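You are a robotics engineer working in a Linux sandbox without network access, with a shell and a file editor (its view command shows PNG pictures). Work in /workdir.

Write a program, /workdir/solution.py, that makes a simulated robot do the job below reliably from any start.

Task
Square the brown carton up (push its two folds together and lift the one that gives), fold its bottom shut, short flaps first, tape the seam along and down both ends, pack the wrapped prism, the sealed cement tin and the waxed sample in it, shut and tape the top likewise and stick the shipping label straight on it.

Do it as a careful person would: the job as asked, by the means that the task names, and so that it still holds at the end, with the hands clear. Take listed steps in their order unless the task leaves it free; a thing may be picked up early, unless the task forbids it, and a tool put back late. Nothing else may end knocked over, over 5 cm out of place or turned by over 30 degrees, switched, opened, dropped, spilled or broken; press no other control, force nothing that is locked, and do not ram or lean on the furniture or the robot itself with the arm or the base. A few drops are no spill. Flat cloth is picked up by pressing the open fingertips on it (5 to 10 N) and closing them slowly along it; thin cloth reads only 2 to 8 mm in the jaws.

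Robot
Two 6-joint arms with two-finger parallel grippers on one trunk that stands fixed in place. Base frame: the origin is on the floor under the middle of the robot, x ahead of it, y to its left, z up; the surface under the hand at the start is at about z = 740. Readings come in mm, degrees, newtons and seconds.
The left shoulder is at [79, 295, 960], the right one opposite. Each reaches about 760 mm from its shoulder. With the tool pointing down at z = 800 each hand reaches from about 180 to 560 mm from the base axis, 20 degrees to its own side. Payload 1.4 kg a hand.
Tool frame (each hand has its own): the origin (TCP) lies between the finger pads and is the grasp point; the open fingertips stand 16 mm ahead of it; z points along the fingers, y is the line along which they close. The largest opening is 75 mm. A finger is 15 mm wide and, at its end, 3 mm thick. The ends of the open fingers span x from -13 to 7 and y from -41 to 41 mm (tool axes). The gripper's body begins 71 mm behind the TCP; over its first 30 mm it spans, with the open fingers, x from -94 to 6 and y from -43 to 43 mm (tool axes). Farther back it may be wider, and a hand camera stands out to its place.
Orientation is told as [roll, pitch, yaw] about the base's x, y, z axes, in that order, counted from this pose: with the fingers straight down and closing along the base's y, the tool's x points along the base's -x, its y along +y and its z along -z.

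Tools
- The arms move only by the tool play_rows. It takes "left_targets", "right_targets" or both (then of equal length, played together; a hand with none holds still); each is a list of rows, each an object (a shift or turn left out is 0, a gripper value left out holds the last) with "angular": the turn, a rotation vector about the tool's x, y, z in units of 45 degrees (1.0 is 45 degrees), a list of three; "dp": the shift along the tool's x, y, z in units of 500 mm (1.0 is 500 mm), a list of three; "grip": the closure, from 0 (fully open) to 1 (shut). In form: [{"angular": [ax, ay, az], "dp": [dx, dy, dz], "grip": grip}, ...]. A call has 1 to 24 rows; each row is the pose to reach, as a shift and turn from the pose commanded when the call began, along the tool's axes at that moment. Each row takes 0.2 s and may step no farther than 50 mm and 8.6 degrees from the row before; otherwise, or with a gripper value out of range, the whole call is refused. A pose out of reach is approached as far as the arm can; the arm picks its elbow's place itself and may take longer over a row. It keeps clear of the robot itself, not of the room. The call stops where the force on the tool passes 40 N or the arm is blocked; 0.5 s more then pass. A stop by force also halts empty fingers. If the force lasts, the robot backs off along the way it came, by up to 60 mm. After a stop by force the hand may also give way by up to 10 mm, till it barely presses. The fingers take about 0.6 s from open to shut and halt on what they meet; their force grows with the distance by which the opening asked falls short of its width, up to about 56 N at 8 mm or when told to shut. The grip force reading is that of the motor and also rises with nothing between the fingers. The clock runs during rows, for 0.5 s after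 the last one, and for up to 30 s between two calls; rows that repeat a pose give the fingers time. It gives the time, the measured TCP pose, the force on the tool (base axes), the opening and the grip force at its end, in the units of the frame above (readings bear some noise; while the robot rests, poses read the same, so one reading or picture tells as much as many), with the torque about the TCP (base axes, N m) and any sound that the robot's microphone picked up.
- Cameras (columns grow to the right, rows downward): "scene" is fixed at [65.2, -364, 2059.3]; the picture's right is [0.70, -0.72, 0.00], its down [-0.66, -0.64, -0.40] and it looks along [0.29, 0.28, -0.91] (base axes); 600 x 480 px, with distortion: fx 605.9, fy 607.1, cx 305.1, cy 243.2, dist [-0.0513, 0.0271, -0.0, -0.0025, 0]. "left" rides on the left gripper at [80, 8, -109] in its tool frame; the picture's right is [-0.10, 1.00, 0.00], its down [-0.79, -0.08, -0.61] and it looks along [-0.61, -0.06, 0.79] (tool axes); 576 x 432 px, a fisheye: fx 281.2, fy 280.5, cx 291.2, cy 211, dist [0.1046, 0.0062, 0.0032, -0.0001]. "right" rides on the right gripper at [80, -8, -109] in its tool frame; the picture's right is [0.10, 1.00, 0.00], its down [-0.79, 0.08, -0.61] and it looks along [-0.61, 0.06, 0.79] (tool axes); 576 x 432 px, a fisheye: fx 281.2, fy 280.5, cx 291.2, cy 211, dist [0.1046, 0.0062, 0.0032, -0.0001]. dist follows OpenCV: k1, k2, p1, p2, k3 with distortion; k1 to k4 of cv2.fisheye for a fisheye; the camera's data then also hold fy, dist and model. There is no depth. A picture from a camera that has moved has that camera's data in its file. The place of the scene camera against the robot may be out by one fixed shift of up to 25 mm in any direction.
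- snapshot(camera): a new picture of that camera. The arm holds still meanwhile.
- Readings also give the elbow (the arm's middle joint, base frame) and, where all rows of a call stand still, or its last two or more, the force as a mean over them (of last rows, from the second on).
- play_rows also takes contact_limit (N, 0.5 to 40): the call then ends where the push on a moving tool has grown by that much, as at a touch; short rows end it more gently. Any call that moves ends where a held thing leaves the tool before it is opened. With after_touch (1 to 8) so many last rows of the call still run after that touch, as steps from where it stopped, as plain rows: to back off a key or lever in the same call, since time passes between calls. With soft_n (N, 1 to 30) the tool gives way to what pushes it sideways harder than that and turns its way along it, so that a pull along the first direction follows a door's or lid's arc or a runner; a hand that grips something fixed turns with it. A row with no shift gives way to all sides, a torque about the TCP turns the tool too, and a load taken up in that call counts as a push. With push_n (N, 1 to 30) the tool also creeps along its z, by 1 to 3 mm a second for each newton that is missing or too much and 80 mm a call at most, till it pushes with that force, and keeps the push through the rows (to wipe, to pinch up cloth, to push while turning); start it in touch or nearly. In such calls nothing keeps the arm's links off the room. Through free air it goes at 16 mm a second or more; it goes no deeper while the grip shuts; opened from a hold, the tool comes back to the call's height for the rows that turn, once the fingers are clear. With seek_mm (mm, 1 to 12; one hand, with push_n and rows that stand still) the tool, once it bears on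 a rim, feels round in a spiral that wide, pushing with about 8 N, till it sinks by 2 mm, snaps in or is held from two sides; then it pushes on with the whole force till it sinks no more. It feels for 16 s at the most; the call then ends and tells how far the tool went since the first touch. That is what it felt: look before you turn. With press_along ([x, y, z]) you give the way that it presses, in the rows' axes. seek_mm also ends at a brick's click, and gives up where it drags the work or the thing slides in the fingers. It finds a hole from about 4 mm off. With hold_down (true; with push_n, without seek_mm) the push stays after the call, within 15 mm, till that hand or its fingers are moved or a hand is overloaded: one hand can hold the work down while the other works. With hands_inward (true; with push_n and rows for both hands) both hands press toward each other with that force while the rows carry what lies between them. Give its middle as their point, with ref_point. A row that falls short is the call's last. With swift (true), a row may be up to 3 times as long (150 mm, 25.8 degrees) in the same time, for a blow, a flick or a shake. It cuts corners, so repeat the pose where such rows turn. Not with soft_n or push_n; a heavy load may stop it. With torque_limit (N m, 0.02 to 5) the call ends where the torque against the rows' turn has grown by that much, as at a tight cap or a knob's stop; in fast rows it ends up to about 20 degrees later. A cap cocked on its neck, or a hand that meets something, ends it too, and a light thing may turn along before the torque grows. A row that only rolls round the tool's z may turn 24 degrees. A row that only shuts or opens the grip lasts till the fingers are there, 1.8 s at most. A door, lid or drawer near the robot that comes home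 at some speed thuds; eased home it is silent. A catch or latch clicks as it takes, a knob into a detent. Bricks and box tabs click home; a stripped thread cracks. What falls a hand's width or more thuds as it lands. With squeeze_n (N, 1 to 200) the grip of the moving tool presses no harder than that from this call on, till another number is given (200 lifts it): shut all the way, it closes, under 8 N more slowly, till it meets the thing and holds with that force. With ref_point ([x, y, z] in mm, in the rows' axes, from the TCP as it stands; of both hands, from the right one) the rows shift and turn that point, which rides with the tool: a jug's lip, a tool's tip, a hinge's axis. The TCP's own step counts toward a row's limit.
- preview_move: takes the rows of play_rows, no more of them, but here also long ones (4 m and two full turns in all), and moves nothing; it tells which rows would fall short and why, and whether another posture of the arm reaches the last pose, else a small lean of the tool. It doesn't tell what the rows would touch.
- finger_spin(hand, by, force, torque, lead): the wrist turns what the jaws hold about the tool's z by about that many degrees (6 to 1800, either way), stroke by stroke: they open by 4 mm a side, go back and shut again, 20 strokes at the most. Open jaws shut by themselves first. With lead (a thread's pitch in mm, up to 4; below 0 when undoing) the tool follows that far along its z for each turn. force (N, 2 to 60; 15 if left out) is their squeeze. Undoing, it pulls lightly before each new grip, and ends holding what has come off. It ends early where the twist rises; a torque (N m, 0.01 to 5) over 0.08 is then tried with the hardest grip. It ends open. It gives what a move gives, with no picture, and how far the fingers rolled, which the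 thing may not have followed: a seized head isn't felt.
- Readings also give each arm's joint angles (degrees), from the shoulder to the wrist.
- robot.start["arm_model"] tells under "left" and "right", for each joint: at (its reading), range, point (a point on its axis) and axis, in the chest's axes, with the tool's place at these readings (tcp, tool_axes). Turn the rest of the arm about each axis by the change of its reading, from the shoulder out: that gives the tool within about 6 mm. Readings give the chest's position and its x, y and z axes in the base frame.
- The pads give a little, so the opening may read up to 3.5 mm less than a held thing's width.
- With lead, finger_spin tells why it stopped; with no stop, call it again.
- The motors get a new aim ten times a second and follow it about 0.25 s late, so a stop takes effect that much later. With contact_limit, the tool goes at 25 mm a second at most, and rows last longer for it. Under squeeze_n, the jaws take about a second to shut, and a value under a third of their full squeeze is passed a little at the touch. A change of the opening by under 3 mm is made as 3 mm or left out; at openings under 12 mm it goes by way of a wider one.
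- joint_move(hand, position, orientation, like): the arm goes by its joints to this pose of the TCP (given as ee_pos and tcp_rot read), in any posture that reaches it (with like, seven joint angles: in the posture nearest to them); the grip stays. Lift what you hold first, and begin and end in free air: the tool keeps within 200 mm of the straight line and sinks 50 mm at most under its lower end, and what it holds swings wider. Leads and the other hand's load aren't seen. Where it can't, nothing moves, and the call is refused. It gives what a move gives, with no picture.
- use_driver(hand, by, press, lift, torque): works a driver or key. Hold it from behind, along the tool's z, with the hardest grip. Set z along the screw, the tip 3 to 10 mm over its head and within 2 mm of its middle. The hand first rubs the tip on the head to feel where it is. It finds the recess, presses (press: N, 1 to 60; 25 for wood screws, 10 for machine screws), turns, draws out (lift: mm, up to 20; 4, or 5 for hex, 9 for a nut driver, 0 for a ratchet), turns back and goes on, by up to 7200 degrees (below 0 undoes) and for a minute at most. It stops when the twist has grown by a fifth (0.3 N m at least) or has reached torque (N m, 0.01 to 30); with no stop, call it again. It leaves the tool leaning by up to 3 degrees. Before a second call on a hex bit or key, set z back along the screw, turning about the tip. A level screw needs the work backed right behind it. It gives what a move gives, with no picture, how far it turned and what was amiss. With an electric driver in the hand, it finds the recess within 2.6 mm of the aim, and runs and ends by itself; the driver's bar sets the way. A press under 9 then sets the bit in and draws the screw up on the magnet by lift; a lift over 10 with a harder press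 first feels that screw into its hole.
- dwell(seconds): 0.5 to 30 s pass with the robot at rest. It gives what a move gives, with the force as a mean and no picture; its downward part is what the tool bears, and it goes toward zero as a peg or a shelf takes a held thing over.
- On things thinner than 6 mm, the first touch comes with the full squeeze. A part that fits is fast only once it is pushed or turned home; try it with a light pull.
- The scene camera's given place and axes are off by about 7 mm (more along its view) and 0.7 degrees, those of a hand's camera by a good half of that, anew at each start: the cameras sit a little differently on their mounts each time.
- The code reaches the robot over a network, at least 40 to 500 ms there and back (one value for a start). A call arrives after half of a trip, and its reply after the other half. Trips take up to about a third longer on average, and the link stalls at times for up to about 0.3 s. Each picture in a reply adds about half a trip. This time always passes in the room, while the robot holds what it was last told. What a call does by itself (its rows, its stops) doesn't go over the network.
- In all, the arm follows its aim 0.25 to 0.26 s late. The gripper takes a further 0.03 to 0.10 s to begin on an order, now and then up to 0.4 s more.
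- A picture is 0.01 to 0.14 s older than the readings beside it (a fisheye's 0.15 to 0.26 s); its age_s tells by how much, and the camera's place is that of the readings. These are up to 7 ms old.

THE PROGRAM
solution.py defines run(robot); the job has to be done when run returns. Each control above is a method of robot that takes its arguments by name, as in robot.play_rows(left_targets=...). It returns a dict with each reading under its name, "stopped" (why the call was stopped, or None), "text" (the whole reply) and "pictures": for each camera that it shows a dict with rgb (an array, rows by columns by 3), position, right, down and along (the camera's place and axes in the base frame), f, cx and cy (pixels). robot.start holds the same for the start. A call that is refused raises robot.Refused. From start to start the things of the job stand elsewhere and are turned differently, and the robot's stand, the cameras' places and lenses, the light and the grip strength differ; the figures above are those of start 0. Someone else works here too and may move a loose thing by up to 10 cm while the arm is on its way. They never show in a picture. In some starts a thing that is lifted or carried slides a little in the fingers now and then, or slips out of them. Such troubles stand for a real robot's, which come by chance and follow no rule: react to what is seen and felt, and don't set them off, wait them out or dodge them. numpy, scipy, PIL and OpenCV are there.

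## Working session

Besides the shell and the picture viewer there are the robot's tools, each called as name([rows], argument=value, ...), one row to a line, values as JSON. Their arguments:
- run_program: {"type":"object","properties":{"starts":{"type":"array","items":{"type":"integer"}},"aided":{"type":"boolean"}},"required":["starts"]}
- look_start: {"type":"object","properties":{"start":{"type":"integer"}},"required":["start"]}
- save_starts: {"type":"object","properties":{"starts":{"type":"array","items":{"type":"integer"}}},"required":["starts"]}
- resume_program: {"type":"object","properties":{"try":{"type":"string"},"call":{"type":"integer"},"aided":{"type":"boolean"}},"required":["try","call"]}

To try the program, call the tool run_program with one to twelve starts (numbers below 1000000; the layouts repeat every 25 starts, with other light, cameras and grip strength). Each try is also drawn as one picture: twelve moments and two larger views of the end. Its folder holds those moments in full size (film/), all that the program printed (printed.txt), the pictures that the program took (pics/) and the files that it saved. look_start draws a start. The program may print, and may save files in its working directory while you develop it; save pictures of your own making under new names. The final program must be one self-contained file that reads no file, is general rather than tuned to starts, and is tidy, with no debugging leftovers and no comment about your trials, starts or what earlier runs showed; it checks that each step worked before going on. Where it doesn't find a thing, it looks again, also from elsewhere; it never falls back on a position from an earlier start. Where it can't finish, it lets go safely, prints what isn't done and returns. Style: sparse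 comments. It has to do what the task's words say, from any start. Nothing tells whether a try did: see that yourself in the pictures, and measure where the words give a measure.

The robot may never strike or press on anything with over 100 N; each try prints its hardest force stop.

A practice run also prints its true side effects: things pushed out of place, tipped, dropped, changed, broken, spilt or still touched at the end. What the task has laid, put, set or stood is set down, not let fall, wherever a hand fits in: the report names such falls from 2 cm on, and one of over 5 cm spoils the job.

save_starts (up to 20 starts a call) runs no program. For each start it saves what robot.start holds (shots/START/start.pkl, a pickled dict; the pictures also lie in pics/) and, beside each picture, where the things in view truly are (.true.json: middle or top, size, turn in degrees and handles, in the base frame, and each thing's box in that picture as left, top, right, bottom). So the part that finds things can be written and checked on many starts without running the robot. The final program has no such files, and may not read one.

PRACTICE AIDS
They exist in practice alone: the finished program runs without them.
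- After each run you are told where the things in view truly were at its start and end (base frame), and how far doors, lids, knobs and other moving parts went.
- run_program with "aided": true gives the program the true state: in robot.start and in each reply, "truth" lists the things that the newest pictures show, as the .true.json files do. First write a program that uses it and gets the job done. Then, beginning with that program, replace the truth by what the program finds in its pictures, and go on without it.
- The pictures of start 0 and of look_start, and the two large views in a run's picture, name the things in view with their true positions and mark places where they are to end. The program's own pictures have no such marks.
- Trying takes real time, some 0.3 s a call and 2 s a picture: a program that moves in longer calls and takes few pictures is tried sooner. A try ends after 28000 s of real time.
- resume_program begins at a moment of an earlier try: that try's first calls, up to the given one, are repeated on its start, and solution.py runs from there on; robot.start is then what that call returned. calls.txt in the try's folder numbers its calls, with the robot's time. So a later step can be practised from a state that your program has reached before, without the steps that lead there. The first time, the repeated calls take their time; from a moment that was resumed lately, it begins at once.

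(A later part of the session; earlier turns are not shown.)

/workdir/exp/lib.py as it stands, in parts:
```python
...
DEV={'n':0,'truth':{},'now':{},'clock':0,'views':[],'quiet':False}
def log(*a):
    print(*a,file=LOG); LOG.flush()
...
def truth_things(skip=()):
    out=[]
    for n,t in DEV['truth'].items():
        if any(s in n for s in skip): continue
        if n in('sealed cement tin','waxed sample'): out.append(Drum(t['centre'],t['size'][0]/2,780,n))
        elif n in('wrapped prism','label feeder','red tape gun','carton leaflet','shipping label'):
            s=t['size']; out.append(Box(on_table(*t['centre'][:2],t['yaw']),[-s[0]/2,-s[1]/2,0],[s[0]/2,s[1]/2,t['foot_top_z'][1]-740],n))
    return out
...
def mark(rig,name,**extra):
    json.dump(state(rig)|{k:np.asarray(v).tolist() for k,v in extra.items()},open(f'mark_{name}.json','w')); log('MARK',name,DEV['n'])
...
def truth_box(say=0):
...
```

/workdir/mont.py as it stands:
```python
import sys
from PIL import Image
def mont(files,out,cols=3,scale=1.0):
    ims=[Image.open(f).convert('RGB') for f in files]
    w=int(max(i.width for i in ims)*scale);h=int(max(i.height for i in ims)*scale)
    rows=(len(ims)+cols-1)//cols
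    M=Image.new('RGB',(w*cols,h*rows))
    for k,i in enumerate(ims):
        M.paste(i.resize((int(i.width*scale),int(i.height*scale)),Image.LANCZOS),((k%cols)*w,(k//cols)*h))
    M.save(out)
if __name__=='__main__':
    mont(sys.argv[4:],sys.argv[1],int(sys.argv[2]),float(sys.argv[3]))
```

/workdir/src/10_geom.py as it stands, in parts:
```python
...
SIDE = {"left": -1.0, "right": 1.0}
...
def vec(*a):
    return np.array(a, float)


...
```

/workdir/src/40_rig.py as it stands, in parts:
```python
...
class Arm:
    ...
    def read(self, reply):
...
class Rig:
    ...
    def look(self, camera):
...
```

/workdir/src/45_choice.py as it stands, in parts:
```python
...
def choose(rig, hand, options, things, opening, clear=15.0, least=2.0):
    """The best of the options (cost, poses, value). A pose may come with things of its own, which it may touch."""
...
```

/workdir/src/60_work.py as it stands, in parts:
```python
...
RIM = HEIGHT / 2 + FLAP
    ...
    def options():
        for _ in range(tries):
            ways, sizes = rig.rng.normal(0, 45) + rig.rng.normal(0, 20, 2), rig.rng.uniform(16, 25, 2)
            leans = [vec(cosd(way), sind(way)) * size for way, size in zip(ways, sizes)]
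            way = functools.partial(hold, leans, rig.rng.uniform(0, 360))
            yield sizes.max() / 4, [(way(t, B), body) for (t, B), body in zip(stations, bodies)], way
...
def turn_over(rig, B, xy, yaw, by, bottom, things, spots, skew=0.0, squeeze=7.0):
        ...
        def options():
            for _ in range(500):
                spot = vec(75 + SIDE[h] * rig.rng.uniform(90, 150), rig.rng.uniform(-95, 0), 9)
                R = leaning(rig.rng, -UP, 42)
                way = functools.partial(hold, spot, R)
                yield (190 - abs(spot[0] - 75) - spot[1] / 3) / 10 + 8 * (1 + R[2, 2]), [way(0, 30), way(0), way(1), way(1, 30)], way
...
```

```bash
cd /workdir && cat src/60_work.py exp/lib.py mk.sh show.sh exp/e20.py
```

```text
HALF = vec(LENGTH / 2 + CARD, WIDTH / 2 + CARD, HEIGHT / 2)
RIM = HEIGHT / 2 + FLAP
LID = HEIGHT / 2 + CARD / 2


def carton_body(B, bottom=RIM, top=RIM):
    return Box(B, (-HALF[0], -HALF[1], -bottom), (HALF[0], HALF[1], top), "carton")


def resting(xy, yaw, spin, bottom, lift=0.0):
    """The carton's pose on the table; spin 0 is upright, -90 lying with its top away, 180 upside down."""
    R = rz(yaw) @ rx(spin)
    low = abs(R[2, 1]) * HALF[1] + max(R[2, 2] * bottom, -R[2, 2] * RIM)
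    return pose((xy[0], xy[1], TABLE + low + lift), R)


def heading(B):
    return atan2d(B[1, 0], B[0, 0])


def turn_track(B, xy, yaw, by, bottom):
    spin = atan2d(B[2, 1], B[2, 2])

    def track(t):
        T = resting(B[:2, 3] + t * (xy - B[:2, 3]), heading(B) + t * wrap(yaw - heading(B)), spin + t * by, bottom)
        return shifted(T, UP * 10 * sind(180 * t))
    return track


def end_hold(rig, hand, spot, track, by, bottom, things, tries=600):
    """How one fingertip can press on its end wall and spin with it all along the track."""
    times = np.linspace(0, 1, 3 + abs(round(by / 45)))
    stations = [(t, track(t)) for t in times]
    bodies = [[carton_body(B, bottom)] for _, B in stations]

    def hold(leans, roll, t, B):
        inward = -SIDE[hand] * B[:3, 0]
        lean = (leans[0] + t * (leans[1] - leans[0])) @ (np.cross(UP, inward), UP)
        R = rotvec(lean) @ rotvec(B[:3, 0] * (roll + by * t * 1.06)) @ axes(inward, x=UP)
        return tip_on(apply(B, spot), R, inward)

    def options():
        for _ in range(tries):
            ways, sizes = rig.rng.normal(0, 45) + rig.rng.normal(0, 20, 2), rig.rng.uniform(16, 25, 2)
            leans = [vec(cosd(way), sind(way)) * size for way, size in zip(ways, sizes)]
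            way = functools.partial(hold, leans, rig.rng.uniform(0, 360))
            yield sizes.max() / 4, [(way(t, B), body) for (t, B), body in zip(stations, bodies)], way
    return choose(rig, hand, options(), things, 0)


def turn_over(rig, B, xy, yaw, by, bottom, things, spots, skew=0.0, squeeze=7.0):
    track = turn_track(B, xy, yaw, by, bottom)
    best = (math.inf, None)
    for cost, y, z in spots:
        if cost < best[0]:
            found = {h: end_hold(rig, h, vec(SIDE[h] * HALF[0], y - SIDE[h] * skew, z), track, by, bottom, things) for h in HANDS}
            log("hold", y, z, [round(c, 1) for c, _ in found.values()])  # dev
            best = min(best, (cost + sum(c for c, _ in found.values()), {h: f for h, (_, f) in found.items()}), key=lambda b: b[0])
    holds = best[1]
    if holds is None:
        raise Trouble("no hold for turning the carton")

    def both(t, lift=0.0, off=0.0):
        T = shifted(track(t), UP * lift)
        return {h: shifted(holds[h](t, T), SIDE[h] * T[:3, 0] * off) for h in HANDS}

    def play(steps, rest=1):
        """Steps are (time along the track, lift, distance from the wall, squeeze)."""
        poses = [both(*step[:3]) for step in steps]
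        return rig.run({h: [p[h] for p in poses] for h in HANDS}, rest=rest,
                       push={h: [-SIDE[h] * track(step[0])[:3, 0] * step[3] for step in steps] for h in HANDS})

    for h in HANDS:
        rig.travel(h, both(0, off=20)[h], things + [carton_body(B, bottom)], opening=0)
    play([(0, 0, off, 0) for off in (15, 10, 6, 3, 0, -2)] + [(0, 0, -2, squeeze * k / 4) for k in range(1, 5)])
    n = max(8, round(abs(by) / 4))
    DEV['chunk'] = DEV.get('tumble')  # dev
    play([(0, lift, -2, squeeze) for lift in (5, 12, 20, 25)] + [((k + 1) / n, 25, -2, squeeze) for k in range(n)], rest=2)
    DEV["chunk"] = 0; rig.look("scene"); log(truth_box(1))  # dev
    play([(1, lift, -2, squeeze) for lift in (20, 14, 9, 5, 2, 0, -3)] + [(1, -3, -2, squeeze * k / 4) for k in (3, 2, 1, 0)]
         + [(1, 0, off, 0) for off in (3, 8, 15, 25)])
    return track(1)


SIDES = [vec(1, 0, 0), vec(-1, 0, 0), vec(0, 1, 0), vec(0, -1, 0)]


def flap_frame(B, end, side, angle):
    """A flap's pose: its origin in the middle of its crease, z along it to its edge, x out of its outer face."""
    out = UP * end
    at = side * (HALF - CARD / 2) + out * (HEIGHT / 2 - 0.5 - CARD * abs(side[0]))
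    return B @ pose(at, axes(out * cosd(angle) - side * sind(angle), x=side * cosd(angle) + out * sind(angle)))


def flap_plates(B, end, angles=(0, 0, 0, 0), thick=CARD):
    return [Box(flap_frame(B, end, side, angle), (-thick / 2, -half, 0), (thick / 2, half, FLAP), "flap")
            for side, angle, half in zip(SIDES, angles, (72, 72, 107, 107))]


def drag_flat(rig, C, goal, things, press=5.0):
    """Slides the flat carton with a fingertip of each hand pressed on it."""
    holds = {}
    for h in HANDS:
        def hold(spot, R, t, z=0.0):
            T = blend(C, goal, t)
            return tip_on(apply(T, spot) + UP * z, T[:3, :3] @ R, -UP)

        def options():
            for _ in range(500):
                spot = vec(75 + SIDE[h] * rig.rng.uniform(90, 150), rig.rng.uniform(-95, 0), 9)
                R = leaning(rig.rng, -UP, 42)
                way = functools.partial(hold, spot, R)
                yield (190 - abs(spot[0] - 75) - spot[1] / 3) / 10 + 8 * (1 + R[2, 2]), [way(0, 30), way(0), way(1), way(1, 30)], way
        holds[h] = choose(rig, h, options(), things, 0)[1]
        if holds[h] is None:
            raise Trouble("the flat carton is out of reach")
    for h in HANDS:
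        rig.travel(h, holds[h](0, 30), things + [flat_body(C)], opening=0)
    n = math.ceil(max(gap(holds[h](0), holds[h](1))[0] for h in HANDS) / 10)
    steps = ([(0, z, 0, 0) for z in (20, 12, 6, 2, 0)] + [(0, 0, 0.5, 0), (0, 0, 1, 0), (0, 0, 1, 0.5)]
             + [(k / n, 0, 1, 1) for k in range(n + 1)] + [(1, 0, 1, 1), (1, 0, 1, 0.5), (1, 0, 1, 0), (1, 0, 0.5, 0), (1, 0, 0, 0), (1, 12, 0, 0), (1, 30, 0, 0)])

    def force(h, t, down, ahead):
        way = unit((holds[h](t + 0.01) - holds[h](t))[:3, 3])
        return -UP * press * down + way * 0.5 * press * ahead
    rig.run({h: [holds[h](t, z) for t, z, _, _ in steps] for h in HANDS},
            push={h: [force(h, t, *f) for t, _, *f in steps] for h in HANDS})


def flat_body(C):
    return Box(C, (-LENGTH / 2, -RIM, 0), (LENGTH / 2 + WIDTH, RIM, 13), "carton")


import pickle, json, time, traceback
LOG=open('log.txt','w')
np.set_printoptions(precision=1,suppress=True,linewidth=220)
DEV={'n':0,'truth':{},'now':{},'clock':0,'views':[],'quiet':False}
def log(*a):
    print(*a,file=LOG); LOG.flush()
def dev_reply(rig,name,reply):
    DEV['n']+=1; DEV['clock']=reply.get('clock',DEV['clock']); DEV['last']=reply
    if name in('snapshot','start'):
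        DEV['now']={t['name']:t for t in reply.get('truth',[]) or []}; DEV['truth'].update(DEV['now'])
def angles():
    N=DEV['now']
    return ' '.join(f"{''.join(w[0] for w in k[13:].replace('back','Kack').split()).replace('bf','b').replace('tf','t')}={t['now']:.0f}" for k,t in sorted(N.items(),key=lambda kt:kt[0].split()[-2:][::-1]) if 'now' in t)+' '+' '.join(str(v) for k,v in N.get('brown carton',{}).items() if k in('centre','yaw','tilt'))
def dev_view(rig,view):
    view.n=DEV['n']; view.truth=DEV['now']; DEV['views'].append(view)
    if not DEV['quiet']: log(DEV['n'],'snap',view.camera,angles())
def dev_reach(arm,path):
    sp=[(arm.solve(p)[1],k) for k,p in enumerate(path) if np.ndim(p)==2]
    if sp and min(sp)[0]<0: log('!! spare',arm.hand,round(min(sp)[0],1),arm.solve(path[min(sp)[1]])[0])
def dev_moved(rig,hands,r):
    extra=[l for l in r['text'].split('\n') if l and not l.startswith(('stops so','left_','right_','clock','chest','left joints','right joints'))]
    if DEV['quiet'] and not extra: return
    def one(h):
        a=rig.arm[h]
        return f"{h[0]} {a.now[:3,3].round()} e{a.now[:3,3]-a.goal[:3,3]}/{gap(a.now,a.goal)[1]:.1f} F{a.force.round()} o{a.opening:.1f} g{r[h+'_finger_force']:.0f}"
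    log(DEV['n'],f"t{r['clock']:.0f}",' | '.join(' '.join(one(h).replace('. ',' ').replace('.]',']').split()) for h in hands),extra or '')
def truth_flat():
    tr=DEV['truth']; a,b=np.array(tr['brown carton']['centre']),np.array(tr['brown carton back wall']['pivot'])
    return pose([a[0],a[1],740],rz(atan2d(b[1]-a[1],b[0]-a[0])))
def truth_things(skip=()):
    out=[]
    for n,t in DEV['truth'].items():
        if any(s in n for s in skip): continue
        if n in('sealed cement tin','waxed sample'): out.append(Drum(t['centre'],t['size'][0]/2,780,n))
        elif n in('wrapped prism','label feeder','red tape gun','carton leaflet','shipping label'):
            s=t['size']; out.append(Box(on_table(*t['centre'][:2],t['yaw']),[-s[0]/2,-s[1]/2,0],[s[0]/2,s[1]/2,t['foot_top_z'][1]-740],n))
    return out
def check(rig,h,T,op,things):
    a=rig.arm[h]; q,sp=a.solve(T); B=a.balls(q,op)
    return round(sp),{t.name[:9]:round(room(B,[t])) for t in things if room(B,[t])<25}
def save_views():
    for v in DEV['views']: v.__dict__.pop('warm',None)
    pickle.dump([v.__dict__ for v in DEV['views']],open('views.pkl','wb'))
def state(rig):
    return {h:dict(error=a.error.round(3).tolist(),command=a.command.round(3).tolist(),aim=a.aim.round(3).tolist(),lean=a.lean.round(2).tolist(),sure=a.sure) for h,a in rig.arm.items()}|{'scene':rig.scene_error.round(5).tolist(),'truth':DEV['truth'],'n':DEV['n']}
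def mark(rig,name,**extra):
    json.dump(state(rig)|{k:np.asarray(v).tolist() for k,v in extra.items()},open(f'mark_{name}.json','w')); log('MARK',name,DEV['n'])
def restore(rig,S):
    for h,a in rig.arm.items():
        a.set_error(np.array(S[h]['error'])); a.command,a.aim,a.lean=[np.array(S[h][k]) for k in('command','aim','lean')]; a.sure=S[h]['sure']; a.aim=np.clip(a.aim,JOINT_LOW,JOINT_HIGH)
    rig.scene_error=np.array(S['scene']); DEV['truth']={**S['truth'],**DEV['truth']}; DEV['n']=S['n']
def run(robot):
    rig=Rig(robot); dev_reply(rig,'start',robot.start); DEV['n']=0
    if 'SAVED' in globals(): restore(rig,SAVED)
    try: main(rig)
    except Exception: log(traceback.format_exc()[-900:])
    save_views()
PARK={h:pose([300,-430*SIDE[h],1000],DOWN_AXES) for h in HANDS}
def aided_calibrate(rig):
    TH=truth_things()
    for h in HANDS: rig.resync(h)
    rig.go_both(PARK['left'],PARK['right'],mm=40)
    V=[rig.look('scene')]; C=truth_flat(); TH=truth_things()+[Box(pose(),(0,-900,0),(900,900,790))]
    DEV['quiet']=True
    for h in HANDS:
        for q in survey_postures(rig,h,apply(C,[75,0,10]),TH):
            rig.travel(h,q,TH,rest=2); V.append(rig.look(h))
        rig.travel(h,PARK[h],TH)
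    DEV['quiet']=False
    C,res=adjust(rig,V,C,(.3,.3,.05)); log('res',res,[a.error for a in rig.arm.values()])
    return C
def lowest(h,T,op): 
    B=moved(T,hand_balls(h,op)); return (B[:,2]-B[:,3]).min()
def torques(rig,h):
    a=rig.arm[h]; t=-jacobian(h,a.q).T@np.r_[a.force,a.moment]; log('    ',h,'lead',a.command-a.q,'tau',t)
def peek(rig,h,target,off,TH,slack=60):
    q=viewing_posture(rig,h,target,np.asarray(target)+off,TH,slack)
    if q is None: log('no view',off); return
    rig.travel(h,q,TH,rest=2); return rig.look(h)
ROLLER=vec(236,-35,0)
def gunpose(S,x,z,psi):
    R=np.column_stack([(-cosd(psi),0,-sind(psi)),(-sind(psi),0,cosd(psi)),(0,1,0)])
    return S@place((x,0,z),R,ROLLER)
def grasp(x,tilt,rev,z=0): return pose((x,0,z),ry(-tilt)@axes(-UP,x=(1 if rev else -1,0,0)))
def truth_gun():
    t=DEV['truth']['red tape gun']; return pose(t['handles'][0],rz(t['yaw']))
def tr(name): 
    t=DEV['now'].get(name); return name+' '+(' '.join(f"{k}={v}" for k,v in t.items() if k not in('name','box','size')) if t else 'unseen')
GUN_BALLS=np.array([(x,0,0,19) for x in(-50,-20,10,40,65)]+[(128+30*cosd(t),26+30*sind(t),0,33) for t in range(0,360,45)]+[(x,y,z,15) for x,y in((236,-35),(215,-20),(190,-15)) for z in(-15,15)],float)
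def hold_gun(rig,g):
    a=rig.arm['right']; a.weight=(4.2,apply(inv(g),(115,15,0))); a.load=moved(inv(g),GUN_BALLS)
def truth_box(say=0):
    N=DEV['now']; th=90
    for k in('left','right','back'):
        if f'brown carton {k} wall' in N: th=N[f'brown carton {k} wall']['now']; th=180-th if k=='back' else th
    c=75*cosd(th); W={'front':vec(-c,76.75*sind(th),0),'back':vec(c,-76.75*sind(th),0),'left':vec(-111.75,0,0),'right':vec(111.75,0,0)}; P=[];Q=[]
    for k,w in W.items():
        n='brown carton' if k=='front' else f'brown carton {k} wall'
        if n in N: P.append(w); Q.append(N[n]['centre'])
        for e,s in(('top',1),('bottom',-1)):
            n=f'brown carton {k} {e} flap'
            if n in N: P.append(w+UP*s*(50 if k in('front','back') else 46.5)); Q.append(N[n]['pivot'])
    if len(P)<3: return None
    P,Q=np.array(P),np.array(Q); R=Rotation.align_vectors(Q-Q.mean(0),P-P.mean(0))[0].as_matrix(); B=place(Q.mean(0),R,P.mean(0))
    return f"box {B[:3,3]} yaw {heading(B):.1f} spin {atan2d(B[2,1],B[2,2]):.1f} tip {math.degrees(math.asin(B[2,0])):.1f} th {th:.1f}" if say else B
def aided_square(rig,C):
    TH=truth_things()+[Box(C,(-110,-127,0),(260,127,13),'flat')]; u=C[:3,0]
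    def tip(h,s,z,tilt,op):
        R=C[:3,:3]@ry(SIDE[h]*tilt)@axes(-UP,x=(0,-1,0))
        y=-SIDE[h]*np.sign(R[:,1]@C[:3,0])*(op/2+3)
        return place(apply(C,(s,0,z)),R,(-3,y,16))
    L=lambda s,z:tip('left',s,z,35,0); R=lambda s,z,t=30:tip('right',s,z,t,10)
    rig.travel('left',L(-118,28),TH,opening=0); rig.travel('right',R(269,30),TH,opening=10)
    rig.go_both(L(-118,0),R(269,5),mm=5)
    rig.run({'left':[L(-118,3.4)]},push={'left':-UP*20+u*5},rest=2)
    def at(h,op): 
        T=rig.arm[h].now; y=-SIDE[h]*np.sign(T[:3,1]@u)*(op/2+3); return apply(inv(C)@T,(-3,y,16))
    z=at('right',10)[2]+2
    rig.go('right',R(267,z),R(248,z),mm=4); f0=0
    for f in (6,12,18,24):
        F=np.linspace(f0,f,3); zz=z+15 if f0 else z; f0=f
        rig.run({'right':[R(250,zz)]*3,'left':[L(-118,3.4)]*3},push={'right':[-u*x for x in F],'left':[-UP*20+u*(5+.6*x) for x in F]},rest=0)
        if zz==z: rig.go('right',R(250,z+15),mm=4,push=-u*f)
        rig.look('right')
        if DEV['now']['brown carton back wall']['now']<175: break
    else: raise Trouble('shut')
    log('opened at',f)
    def arc(t): return R(99+150*cosd(t),150*sind(t)+3.5,30-t*.1)
    def force(t,f): return -unit(u*(220+150*cosd(t))+UP*150*sind(t))*f
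    A=np.arange(182-DEV['now']['brown carton back wall']['now'],90,3)
    rig.run({'right':[arc(t) for t in A]},push={'right':[force(t,np.interp(t,[12,30,60,90],[14,11,8,6])) for t in A]},rest=0)
    rig.run({'right':[arc(t) for t in (91,93,95)]},push={'right':[force(90,5)-UP*f for f in(3,7,10)]},rest=1)
    rig.run({'left':[L(-118,3.4)]*2},push={'left':[-UP*10+u*2,-UP*0]}); rig.go('left',L(-150,60),shifted(L(-270,170),vec(-70,0,0)),mm=25)
    A=np.arange(99,147.1,3); rig.run({'right':[arc(t) for t in A]},push={'right':[-u*np.interp(t,[100,140],[3,0])-UP*np.interp(t,[100,120,140],[11,7,5]) for t in A]},rest=2); rig.look('right'); log(truth_box(1))
    A=np.arange(144,87,-4); rig.run({'right':[arc(t) for t in A]},push={'right':[-UP*np.interp(t,[100,140],[0,4]) for t in A]},rest=2)
    rig.go('right',shifted(arc(85),u*40+UP*40)); rig.look('scene'); log(truth_box(1))
def aided_push(rig,d):
    B=truth_box(); TH=truth_things(); u=B[:3,0]; h='left'
    R=axes(u*.55-UP,x=-u); P=lambda s:tip_on(apply(B,(-HALF[0]-6+s,55,0)),R,u,75)
    best=choose(rig,h,[(0,[(f(-10),[carton_body(B)]),f(d)],f) for t in(.5,.7,1) for sg in(-1,1) for y in(55,35) for f in[lambda s,t=t,sg=sg,y=y:tip_on(apply(B,(-HALF[0]-6+s,y,0)),axes(u*t-UP,x=u*sg),u,75)]],TH,75)
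    log('push',best[0]); P=best[1]
    rig.travel(h,P(-10),TH+[carton_body(B)],opening=75); rig.go(h,P(d),mm=10); rig.go(h,shifted(P(d-30),UP*40)); rig.look('scene'); log(truth_box(1))
def ints(v): return ' '.join(str(int(round(x))) for x in v)
def flaps(end='bottom'): return ' '.join(str(round(DEV['now'][n]['now'])) if n in DEV['now'] else '-' for k in('right','left','front','back') for n in[f'brown carton {k} {end} flap'])
def trace(rig,name=''):
    rig.look('scene'); B=truth_box()
    if B is None: return log(name,'unseen')
    log(name,DEV['n'],ints(B[:3,3]),truth_box(1).split(']')[1].replace('spin','sp'),'|',' , '.join(ints(apply(inv(B)@rig.arm[h].now,TIP))+' F '+ints(rig.arm[h].force) for h in HANDS),'|',flaps(DEV.get('end','bottom')))
DEV['trace']=trace
def aided_turn_gun(rig,xy,yaw):
    h='right'; TH=truth_things(); G=truth_gun(); G2=pose((*xy,G[2,3]),rz(yaw))
    N=choose(rig,h,[(t/3,[shifted(G@g,UP*60),G@g,blend(G,G2,.5)@g,G2@g,shifted(G2@g,UP*60)],g) for t in(0,15,30,40) for g in[grasp(18-t*.5,t,0,-4)]],[],60)[1]
    rig.travel(h,shifted(G@N,UP*60),TH,opening=60); rig.go(h,G@N,mm=12); rig.grip(h,0)
    rig.go(h,shifted(G2@N,UP*2),mm=10,deg=4); rig.grip(h,60); rig.go(h,shifted(G2@N,UP*60)); rig.look(h)
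def park(rig,TH):
    for h in HANDS: rig.travel(h,PARK[h],TH,opening=75)
#!/bin/bash
# mk.sh experiment.py [mark.json] -> solution.py (dev build)
cd /workdir
cat src/[1-8]*.py exp/lib.py > solution.py
[ -n "$2" ] && python3 -c "import json,sys;print('SAVED='+repr(json.load(open('$2'))))" >> solution.py
cat $1 >> solution.py; python3 -m py_compile solution.py
#!/bin/bash
# show.sh [cols] [scale] : montage of the latest run's pictures + log
R=$(ls -d /workdir/runs/* | sort -V | tail -1); echo $R
cut -c1-${W:-230} $R/log.txt | tail -${N:-60}
F=$(ls $R/pics/*.png | grep -v /000_ | grep "${G:-png}" | tail -${K:-12})
[ -n "$F" ] && python3 /workdir/mont.py /workdir/v/a.png ${1:-4} ${2:-0.7} $F
def main(rig):
    DEV['quiet']=True; rig.look('scene'); B=truth_box(); TH=truth_things(); DEV['tumble']=3
    turn_over(rig,B,vec(430,-110),-85,-90,RIM,TH,[(0,0,-10),(10,-20,-30),(30,-35,-40),(60,-50,-40)],9)
    rig.look('scene'); log(truth_box(1)); mark(rig,'stand')
```

```bash
cd /workdir && cat src/50_sight.py; cat dev.py; ls runs | tail -5; ls runs/053_start20
```

```text
# Points on the outer and inner edges of the open fingers as the left camera sees them; the right one is its mirror.
FINGER_OUTLINE = [
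    (-1, [(7, -41.2, 10.2), (7, -43.7, -4.7), (7, -47.1, -16.7), (7, -51.2, -26.6), (7, -55.0, -35.6), (7, -58.8, -44.9)]),
    (1, [(1.5, -37.5, 11.8), (-5.3, -37.5, 7.2), (-11, -37.5, 1), (-16, -37.5, -5.4), (-20.7, -37.5, -12.5), (-25.6, -37.5, -19.6)]),
    (1, [(7, 40.7, 7.6), (7, 43.4, -7.4), (7, 47.2, -18.8), (7, 50.9, -27.6), (7, 54.2, -35.6), (7, 57.0, -42.4)]),
    (-1, [(-6.9, 37.5, 23.3), (-14.2, 37.5, 17.3), (-20.7, 37.5, 10), (-26, 37.5, 1.9), (-30.7, 37.5, -6.6), (-35.2, 37.5, -15.3)])]
LENGTH, WIDTH, HEIGHT, FLAP, CARD = 220.0, 150.0, 101.0, 76.0, 3.5
ARM_DOUBT = vec(1.2, 1.2, 1.2, 3, 3, 3, 4, 4, 4, 0.6, 0.6, 0.6, 3, 3, 5, 0.4, 0.4, 0.4)
SCENE_DOUBT = vec(14, 14, 20, 0.7, 0.7, 0.7)


def warmth(view):
    """Log of red over blue: card lies near 0.85, the table near -0.3, grey things near 0."""
    if not hasattr(view, "warm"):
        rgb = view.rgb.astype(np.float32) + 8
        view.warm = cv2.GaussianBlur(np.log(rgb[..., 0] / rgb[..., 2]), (0, 0), 0.7)
    return view.warm


def across(view, points, along, outward):
    """Pixels of edge points, and the picture's unit normals there, pointing outward."""
    px = view.project(points)
    t = view.project(points + along) - px
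    n = np.column_stack([-t[:, 1], t[:, 0]]) / (np.linalg.norm(t, axis=1)[:, None] + 1e-9)
    return px, n * np.where(((view.project(points + outward) - px) * n).sum(1) < 0, -1, 1)[:, None]


def card_edges(view, px, normals, reach):
    """Searches along the normals for where card gives way to something colder."""
    steps = np.arange(-reach - 3, reach + 3.01, 0.5)
    lines = px[:, None] + normals[:, None] * steps[None, :, None]
    warm, light, seen = view.sample(lines, warmth(view)), view.sample(lines).max(-1), view.inside(lines, 2)
    a, b = np.s_[:, :-12], np.s_[:, 12:]
    fits = seen[a] & seen[b] & (warm[a] > 0.4) & (warm[b] < 0.1) & (warm[a] - warm[b] > 0.5) & (light[b] > 70)
    slope = (warm[:, 5:-7] - warm[:, 7:-5]) * fits
    return slope.max(1) > 0.06, px + normals * steps[slope.argmax(1) + 6][:, None]


def flat_outline(eye):
    """Points and outward normals of the flat carton's outline as seen from `eye`, in its own frame."""
    left, right, end, wall = -LENGTH / 2, LENGTH / 2 + WIDTH, HEIGHT / 2 + FLAP, HEIGHT / 2
    edges = [((left, -wall + 6), (left, wall - 6), (-1, 0), 7, 0), ((right, -wall + 6), (right, wall - 6), (1, 0), 13, 5)]
    for s in (-1, 1):
        edges += [((left + 10, s * end), (30, s * end), (0, s), 3.5, 0), ((50, s * end), (100, s * end), (0, s), 13, 0),
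                  ((120, s * end), (right - 10, s * end), (0, s), 13, 8),
                  ((left + 3, s * (wall + 8)), (left + 3, s * (end - 8)), (-1, 0), 6, 0),
                  ((right - 3, s * (wall + 8)), (right - 3, s * (end - 8)), (1, 0), 13, 6)]
    points, normals = [], []
    for a, b, n, top, foot in edges:
        a, b, n = vec(*a, 0), vec(*b, 0), vec(*n, 0)
        for t in np.linspace(0, 1, int(norm(b - a) / 9)):
            p = a + (b - a) * t
            points.append(p + UP * (foot if (eye - p) @ n > 0 else top))
            normals.append(n)
    return np.array(points), np.array(normals)


def finger_edges(view, hand, mount, reach):
    """Model points, found pixels and normals on the outlines of the open fingers."""
    light = np.log(cv2.GaussianBlur(view.rgb.max(2).astype(np.float32), (0, 0), 0.8) + 40)
    steps = np.arange(-reach - 1, reach + 1.01, 0.25)
    found = []
    for side, points in FINGER_OUTLINE:
        points = np.array(points) * vec(1, -SIDE[hand], 1)
        px = view.project(points, mount)
        t = np.gradient(px, axis=0)
        n = np.column_stack([-t[:, 1], t[:, 0]]) / np.linalg.norm(t, axis=1)[:, None]
        n *= np.sign(n[:, :1]) * side * -SIDE[hand]
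        line = view.sample(px[:, None] + n[:, None] * steps[None, :, None], light)
        rise = line[:, 8:] - line[:, :-8]
        good = rise.max(1) > 0.12
        found.append((points[good], (px + n * steps[rise.argmax(1) + 4][:, None])[good], n[good]))
    return [np.vstack(part) for part in zip(*found)]


def on_table(x, y, yaw):
    return pose((x, y, TABLE), rz(yaw))


def adjust(rig, views, flat, flat_doubt=(30, 30, 5)):
    """Fits the errors of both arms and of the scene camera, and the flat carton's place, to pictures of it."""
    doubt = np.r_[ARM_DOUBT, ARM_DOUBT, SCENE_DOUBT, flat_doubt]

    def settle(x):
        x = x * doubt
        rig.arm["left"].set_error(x[:18])
        rig.arm["right"].set_error(x[18:36])
        rig.scene_error = pose(x[36:39], rotvec(x[39:42]))
        for view in views:
            rig.aim_view(view)
        return flat @ pose((x[42], x[43], 0), rz(x[44]))

    def misfit(x):
        place = settle(x)
        parts = [((v.project(apply(place, p)) - px) * n).sum(1) for v, p, px, n in outlines]
        parts += [((v.project(p, v.mount @ rig.arm[v.camera].mount) - px) * n).sum(1) for v, p, px, n in fingers]
        return np.concatenate(parts)

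    x = np.zeros(len(doubt))
    for reach in (60, 40, 25, 14, 8, 4, 3):
        place, outlines, fingers = settle(x), [], []
        for view in views:
            points, outward = flat_outline(apply(inv(place), view.T[:3, 3]))
            outward = outward @ place[:3, :3].T
            px, normals = across(view, apply(place, points), np.cross(outward, UP), outward)
            good, px = card_edges(view, px, normals, reach if view.fisheye else min(reach, 8))
            outlines.append((view, points[good], px[good], normals[good]))
            if view.fisheye:
                mount = view.mount @ rig.arm[view.camera].mount
                fingers.append((view, *finger_edges(view, view.camera, mount, min(reach, 14))))
        x = robust_fit(misfit, x, max(0.8, reach / 4), 1 / max(3, reach / 2))
    left_over = float(np.median(np.abs(misfit(x))))
    return settle(x), left_over


def robust_fit(misfit, x, scale, weight, rounds=2):
    """Gauss-Newton steps on Cauchy-weighted misfits, with a unit prior on x."""
    for _ in range(rounds):
        r = misfit(x)
        J = np.column_stack([(misfit(x + d * 1e-3) - r) / 1e-3 for d in np.eye(len(x))])
        step = np.zeros(len(x))
        for _ in range(6):
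            w = weight ** 2 / (1 + ((r + J @ step) / scale) ** 2)
            step = -np.linalg.solve(J.T @ (J * w[:, None]) + np.eye(len(x)), J.T @ (w * r) + x)
        x = x + step
    return x


def survey_postures(rig, hand, target, things, count=6):
    """Unlike postures from which the hand's camera sees the target."""
    arm, found = rig.arm[hand], []
    things = things + TRUNK + [rig.other(hand).bulk()]
    for tried in range(30000):
        q = rig.rng.uniform((-35, -20, 70, -45, 50, -100), (65, 60, 140, 80, 130, 100))
        T = fk(hand, q)
        sight = target - apply(T, CAMERA_AT[hand])
        if (T[:3, :3].T @ unit(sight) @ unit((-0.45, 0, 0.9)) > cosd(16) and 200 < norm(sight) < 330 + tried / 80
                and sight[2] < -170 and room(arm.balls(q), things) > 35 and rig.unfolded(hand, q)):
            found.append(q)
        if len(found) == 40:
            break
    chosen = [arm.aim]
    while len(chosen) <= min(count, len(found)):
        chosen.append(max(found, key=lambda q: min(norm((q - c) * vec(2, 1.5, 1, 1, 1, 0.5)) for c in chosen)))
    for k in range(1, len(chosen)):
        chosen[k:] = sorted(chosen[k:], key=lambda q: reach_of(q - chosen[k - 1]))
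    return chosen[1:]


def viewing_posture(rig, hand, target, eye, things, slack=60.0):
    """A free posture with the hand's camera near `eye` and the target in the clear part of its picture."""
    arm, options = rig.arm[hand], []
    things = list(things) + TRUNK + [TABLE_TOP, rig.other(hand).bulk()]
    sight = axes((-0.35, 0.04 * SIDE[hand], 0.93), x=(1, 0, 0)).T
    for k in range(400):
        off = rig.rng.normal(0, slack * k / 400, 3)
        R = axes(np.asarray(target) - eye - off, x=(-1, 0, -1)) @ rz(rig.rng.uniform(-130, 130)) @ sight
        q, spare = arm.solve(place(eye + off, R, CAMERA_AT[hand]))
        if spare > 4:
            options.append((norm(off) + 0.04 * reach_of(q - arm.aim) + max(0, 65 - q[2]), k, q))
    for _, _, q in sorted(options):
        if rig.unfolded(hand, q) and room(arm.balls(q), things) > 20:
            return q
    return None
import pickle,json,glob,os,sys,time
DEV={}
def log(*a): print(*a)
def dev_reply(*a): pass
dev_view=dev_reach=dev_moved=dev_reply
for _f in sorted(glob.glob('/workdir/src/[1-8]*.py')): exec(compile(open(_f).read(),_f,'exec'))
from PIL import Image
np.set_printoptions(precision=1,suppress=True,linewidth=200)
def load_view(png):
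    d=json.load(open(png[:-4]+'.json')); d['rgb']=np.array(Image.open(png).convert('RGB')); return View(d)
def start_truth(s):
    T={}
    for c in ['scene','left','right']:
        for t in json.load(open(f'/workdir/shots/{s}/pics/000_{c}.true.json'))['things']: T[t['name']]=t
    return T
def tile(ims,cols,out):
    h=max(i.shape[0] for i in ims); w=max(i.shape[1] for i in ims)
    M=np.zeros((h*((len(ims)+cols-1)//cols),w*cols,3),np.uint8)
    for k,i in enumerate(ims): M[(k//cols)*h:(k//cols)*h+i.shape[0],(k%cols)*w:(k%cols)*w+i.shape[1]]=i
    Image.fromarray(M).save(out)
class FakeRobot:
    Refused=RuntimeError
    def __init__(s,n): s.start=pickle.load(open(f'/workdir/shots/{n}/start.pkl','rb'))
def load_views(run):
    out=[]
    for d in pickle.load(open(f'/workdir/runs/{run}/views.pkl','rb')):
        v=View.__new__(View); v.__dict__.update(d); out.append(v)
    return out
def gaze(v,target,width,size=420,up=(0,0,1),marks=()):
    """undistorted look at target, `width` mm wide"""
    o=v.T[:3,3]; a=unit(np.asarray(target,float)-o); r=unit(np.cross(a,up)); d=np.cross(a,r)
    s=(np.arange(size)/size-.5)*width; P=np.asarray(target,float)+s[None,:,None]*r+s[:,None,None]*d
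    im=cv2.remap(v.rgb,v.project(P).astype(np.float32),None,cv2.INTER_CUBIC)
    for m in marks:
        w=m-o; w=w*((np.asarray(target)-o)@a)/(w@a); cv2.circle(im,(int((w@r/width+.5)*size),int((w@d/width+.5)*size)),1,(0,255,0),-1)
    return im
def bright(im,g=0.7): return (255*(im/255.)**g).astype(np.uint8)
def last_run(): return sorted(os.listdir('/workdir/runs'),key=lambda r:int(r.split('_')[0]))[-1]
050_start28
051_start28
052_start20
053_start20
054_start20
calls.txt
film
film.png
log.txt
mark_over.json
pics
printed.txt
solution.py
views.pkl
```

View /workdir/start0/pics/000_scene.png

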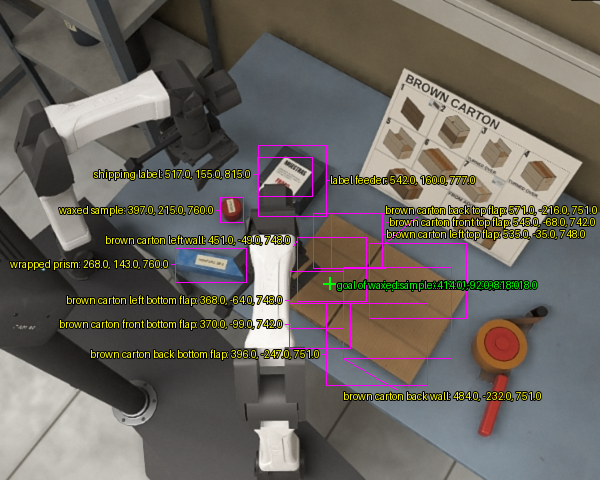

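```bash
cd /workdir && python3 - <<'E'
s=open('src/60_work.py').read()
old=s[s.index("            ways, sizes = rig.rng.normal(0, 45)"):s.index("    return choose(rig, hand, options(), things, 0)\n\n\ndef turn_over")]
new='''            ahead = np.clip(rig.rng.uniform(0, 33) + rig.rng.normal(0, 5, 2), 0, 33)
            leans = [vec(rig.rng.uniform(4, 13), -SIDE[hand] * a) for a in ahead]
            way = functools.partial(hold, leans, rig.rng.uniform(0, 360))
            yield ahead.max() / 6, [(way(t, B), body) for (t, B), body in zip(stations, bodies)], way
'''
s=s.replace(old,new); open('src/60_work.py','w').write(s)
E
cat > exp/e20.py <<'E'
def main(rig):
    DEV['quiet']=True; rig.look('scene'); B=truth_box(); TH=truth_things(); DEV['tumble']=5
    turn_over(rig,B,vec(430,-65),-90,-90,RIM,TH,[(0,0,-10),(5,-20,-30),(20,-35,-40),(40,-50,-40)],6)
    rig.look('scene'); log(truth_box(1)); mark(rig,'stand')
E
./mk.sh exp/e20.py runs/053_start20/mark_over.json
```

```text
(no output)
```

resume_program(try="053_start20", call=69, aided=true)

```text
start 20: the program ran to its end; ended at 177 s after 20 calls; force stops 0; side effects: none; picture: runs/055_start20/film.png
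truly, at the start (base frame, mm): brown carton middle [463.0, -23.0, 742.0], turned -74.0 degrees; wrapped prism middle [385.0, 274.0, 760.0], turned -79.0 degrees; brown carton inside top [420.0, -35.0, 818.0], turned -74.0 degrees; sealed cement tin middle [476.0, 202.0, 760.0], turned -155.0 degrees; waxed sample middle [526.0, 292.0, 760.0], turned -165.0 degrees; shipping label middle [624.0, 200.0, 815.0], turned -95.0 degrees; brown carton left bottom flap middle [371.0, -13.0, 748.0], turned to 0.0 degrees (shut 90.0, open 0.0); brown carton front bottom flap middle [377.0, -48.0, 742.0], turned to 0.0 degrees (shut 90.0, open 0.0); brown carton left wall middle [453.0, 11.0, 748.0], turned to 2.0 degrees (shut 90.0, open 0.0); brown carton back bottom flap middle [419.0, -191.0, 751.0], turned to 0.0 degrees (shut 90.0, open 0.0); brown carton back wall middle [505.0, -167.0, 751.0], turned to 178.0 degrees (shut 90.0, open 0.0); brown carton left top flap middle [534.0, 35.0, 748.0], turned to 0.0 degrees (shut 90.0, open 0.0); brown carton front top flap middle [548.0, 2.0, 742.0], turned to 0.0 degrees (shut 90.0, open 0.0); label feeder middle [650.0, 198.0, 777.0], turned -95.0 degrees; brown carton back top flap middle [590.0, -142.0, 751.0], turned to 0.0 degrees (shut 90.0, open 0.0)
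truly, at the end (base frame, mm): brown carton middle [355.0, -63.0, 866.0], turned -92.0 degrees; wrapped prism middle [385.0, 274.0, 760.0], turned -79.0 degrees; brown carton inside top [432.0, -65.0, 911.0], turned -92.0 degrees; sealed cement tin middle [476.0, 202.0, 760.0], turned -155.0 degrees; waxed sample middle [526.0, 292.0, 760.0], turned -165.0 degrees; shipping label middle [624.0, 200.0, 815.0], turned -95.0 degrees; brown carton left wall middle [436.0, 48.0, 866.0], turned to 91.5 degrees (shut 90.0, open 0.0); brown carton right wall middle [429.0, -175.0, 866.0], turned to 91.5 degrees (shut 90.0, open 0.0); brown carton left bottom flap middle [436.0, 48.0, 951.0], turned to 0.0 degrees (shut 90.0, open 0.0); brown carton right bottom flap middle [429.0, -175.0, 951.0], turned to -0.0 degrees (shut 90.0, open 0.0); brown carton left top flap middle [436.0, 48.0, 782.0], turned to 1.2 degrees (shut 90.0, open 0.0); brown carton right top flap middle [429.0, -175.0, 782.0], turned to -0.0 degrees (shut 90.0, open 0.0); brown carton back wall middle [509.0, -64.0, 866.0], turned to 88.5 degrees (shut 90.0, open 0.0); brown carton back bottom flap middle [509.0, -64.0, 955.0], turned to 0.0 degrees (shut 90.0, open 0.0); brown carton front bottom flap middle [356.0, -63.0, 955.0], turned to 0.1 degrees (shut 90.0, open 0.0); brown carton back top flap middle [508.0, -64.0, 778.0], turned to 1.3 degrees (shut 90.0, open 0.0)
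truly, parts that move: brown carton left bottom flap turns from 90 (shut) to 0 (open) degrees: 0 at the start, 0 to 0 on the way, 0 at the end; brown carton front bottom flap turns from 90 (shut) to 0 (open) degrees: 0 at the start, 0 to 0.1 on the way, 0.1 at the end; brown carton left wall turns from 90 (shut) to 0 (open) degrees: 2 at the start, 2 to 91.5 on the way, 91.5 at the end; brown carton back bottom flap turns from 90 (shut) to 0 (open) degrees: 0 at the start, 0 to 0 on the way, 0 at the end; brown carton back wall turns from 90 (shut) to 0 (open) degrees: 178 at the start, 88.5 to 178 on the way, 88.5 at the end; brown carton left top flap turns from 90 (shut) to 0 (open) degrees: 0 at the start, 0 to 1.2 on the way, 1.2 at the end; brown carton front top flap turns from 90 (shut) to 0 (open) degrees: 0 at the start, 0 to 0 on the way, 0 at the end; brown carton back top flap turns from 90 (shut) to 0 (open) degrees: 0 at the start, 0 to 1.3 on the way, 1.3 at the end
```

```bash
cd /workdir && K=8 ./show.sh 4 0.6
```

```text
/workdir/runs/055_start20
hold 0 -10 [np.float64(10.4), np.float64(7.9)]
hold -20 -30 [np.float64(4.0), np.float64(7.2)]
 76 434 -65 852  yaw -92.3 sp -106.0 tip 1.0 th 86.0 | -111 -15 -30 F 1 4 -3 , 115 -25 -32 F -2 -6 -1 | 0 0 0 0
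 78 425 -64 890  yaw -90.3 sp -132.0 tip 3.0 th 86.1 | -111 -16 -30 F 0 6 -2 , 114 -24 -32 F 0 -5 -1 | 0 0 0 0
 80 421 -66 915  yaw -89.3 sp -152.8 tip 3.4 th 88.2 | -111 -15 -31 F -1 6 -2 , 113 -24 -32 F -2 -5 1 | 0 0 0 0
 82 423 -65 921  yaw -89.1 sp -170.4 tip -0.2 th 90.8 | -111 -12 -28 F -3 7 1 , 112 -22 -30 F -2 -6 -1 | 0 0 0 0
 84 427 -65 901  yaw -89.0 sp 172.0 tip -1.0 th 90.8 | -111 -12 -27 F -2 8 1 , 113 -21 -28 F -2 -5 1 | 0 0 0 0
 86 429 -64 895  yaw -89.3 sp 169.2 tip -1.3 th 90.8 | -111 -11 -27 F -2 8 1 , 114 -21 -29 F -1 -6 0 | 0 0 0 0
box [429.2 -64.1 895.6] yaw -89.3 spin 169.3 tip -1.2 th 90.8
box [432.3 -63.5 866.4] yaw -91.8 spin 180.0 tip 0.0 th 91.5
MARK stand 89
```

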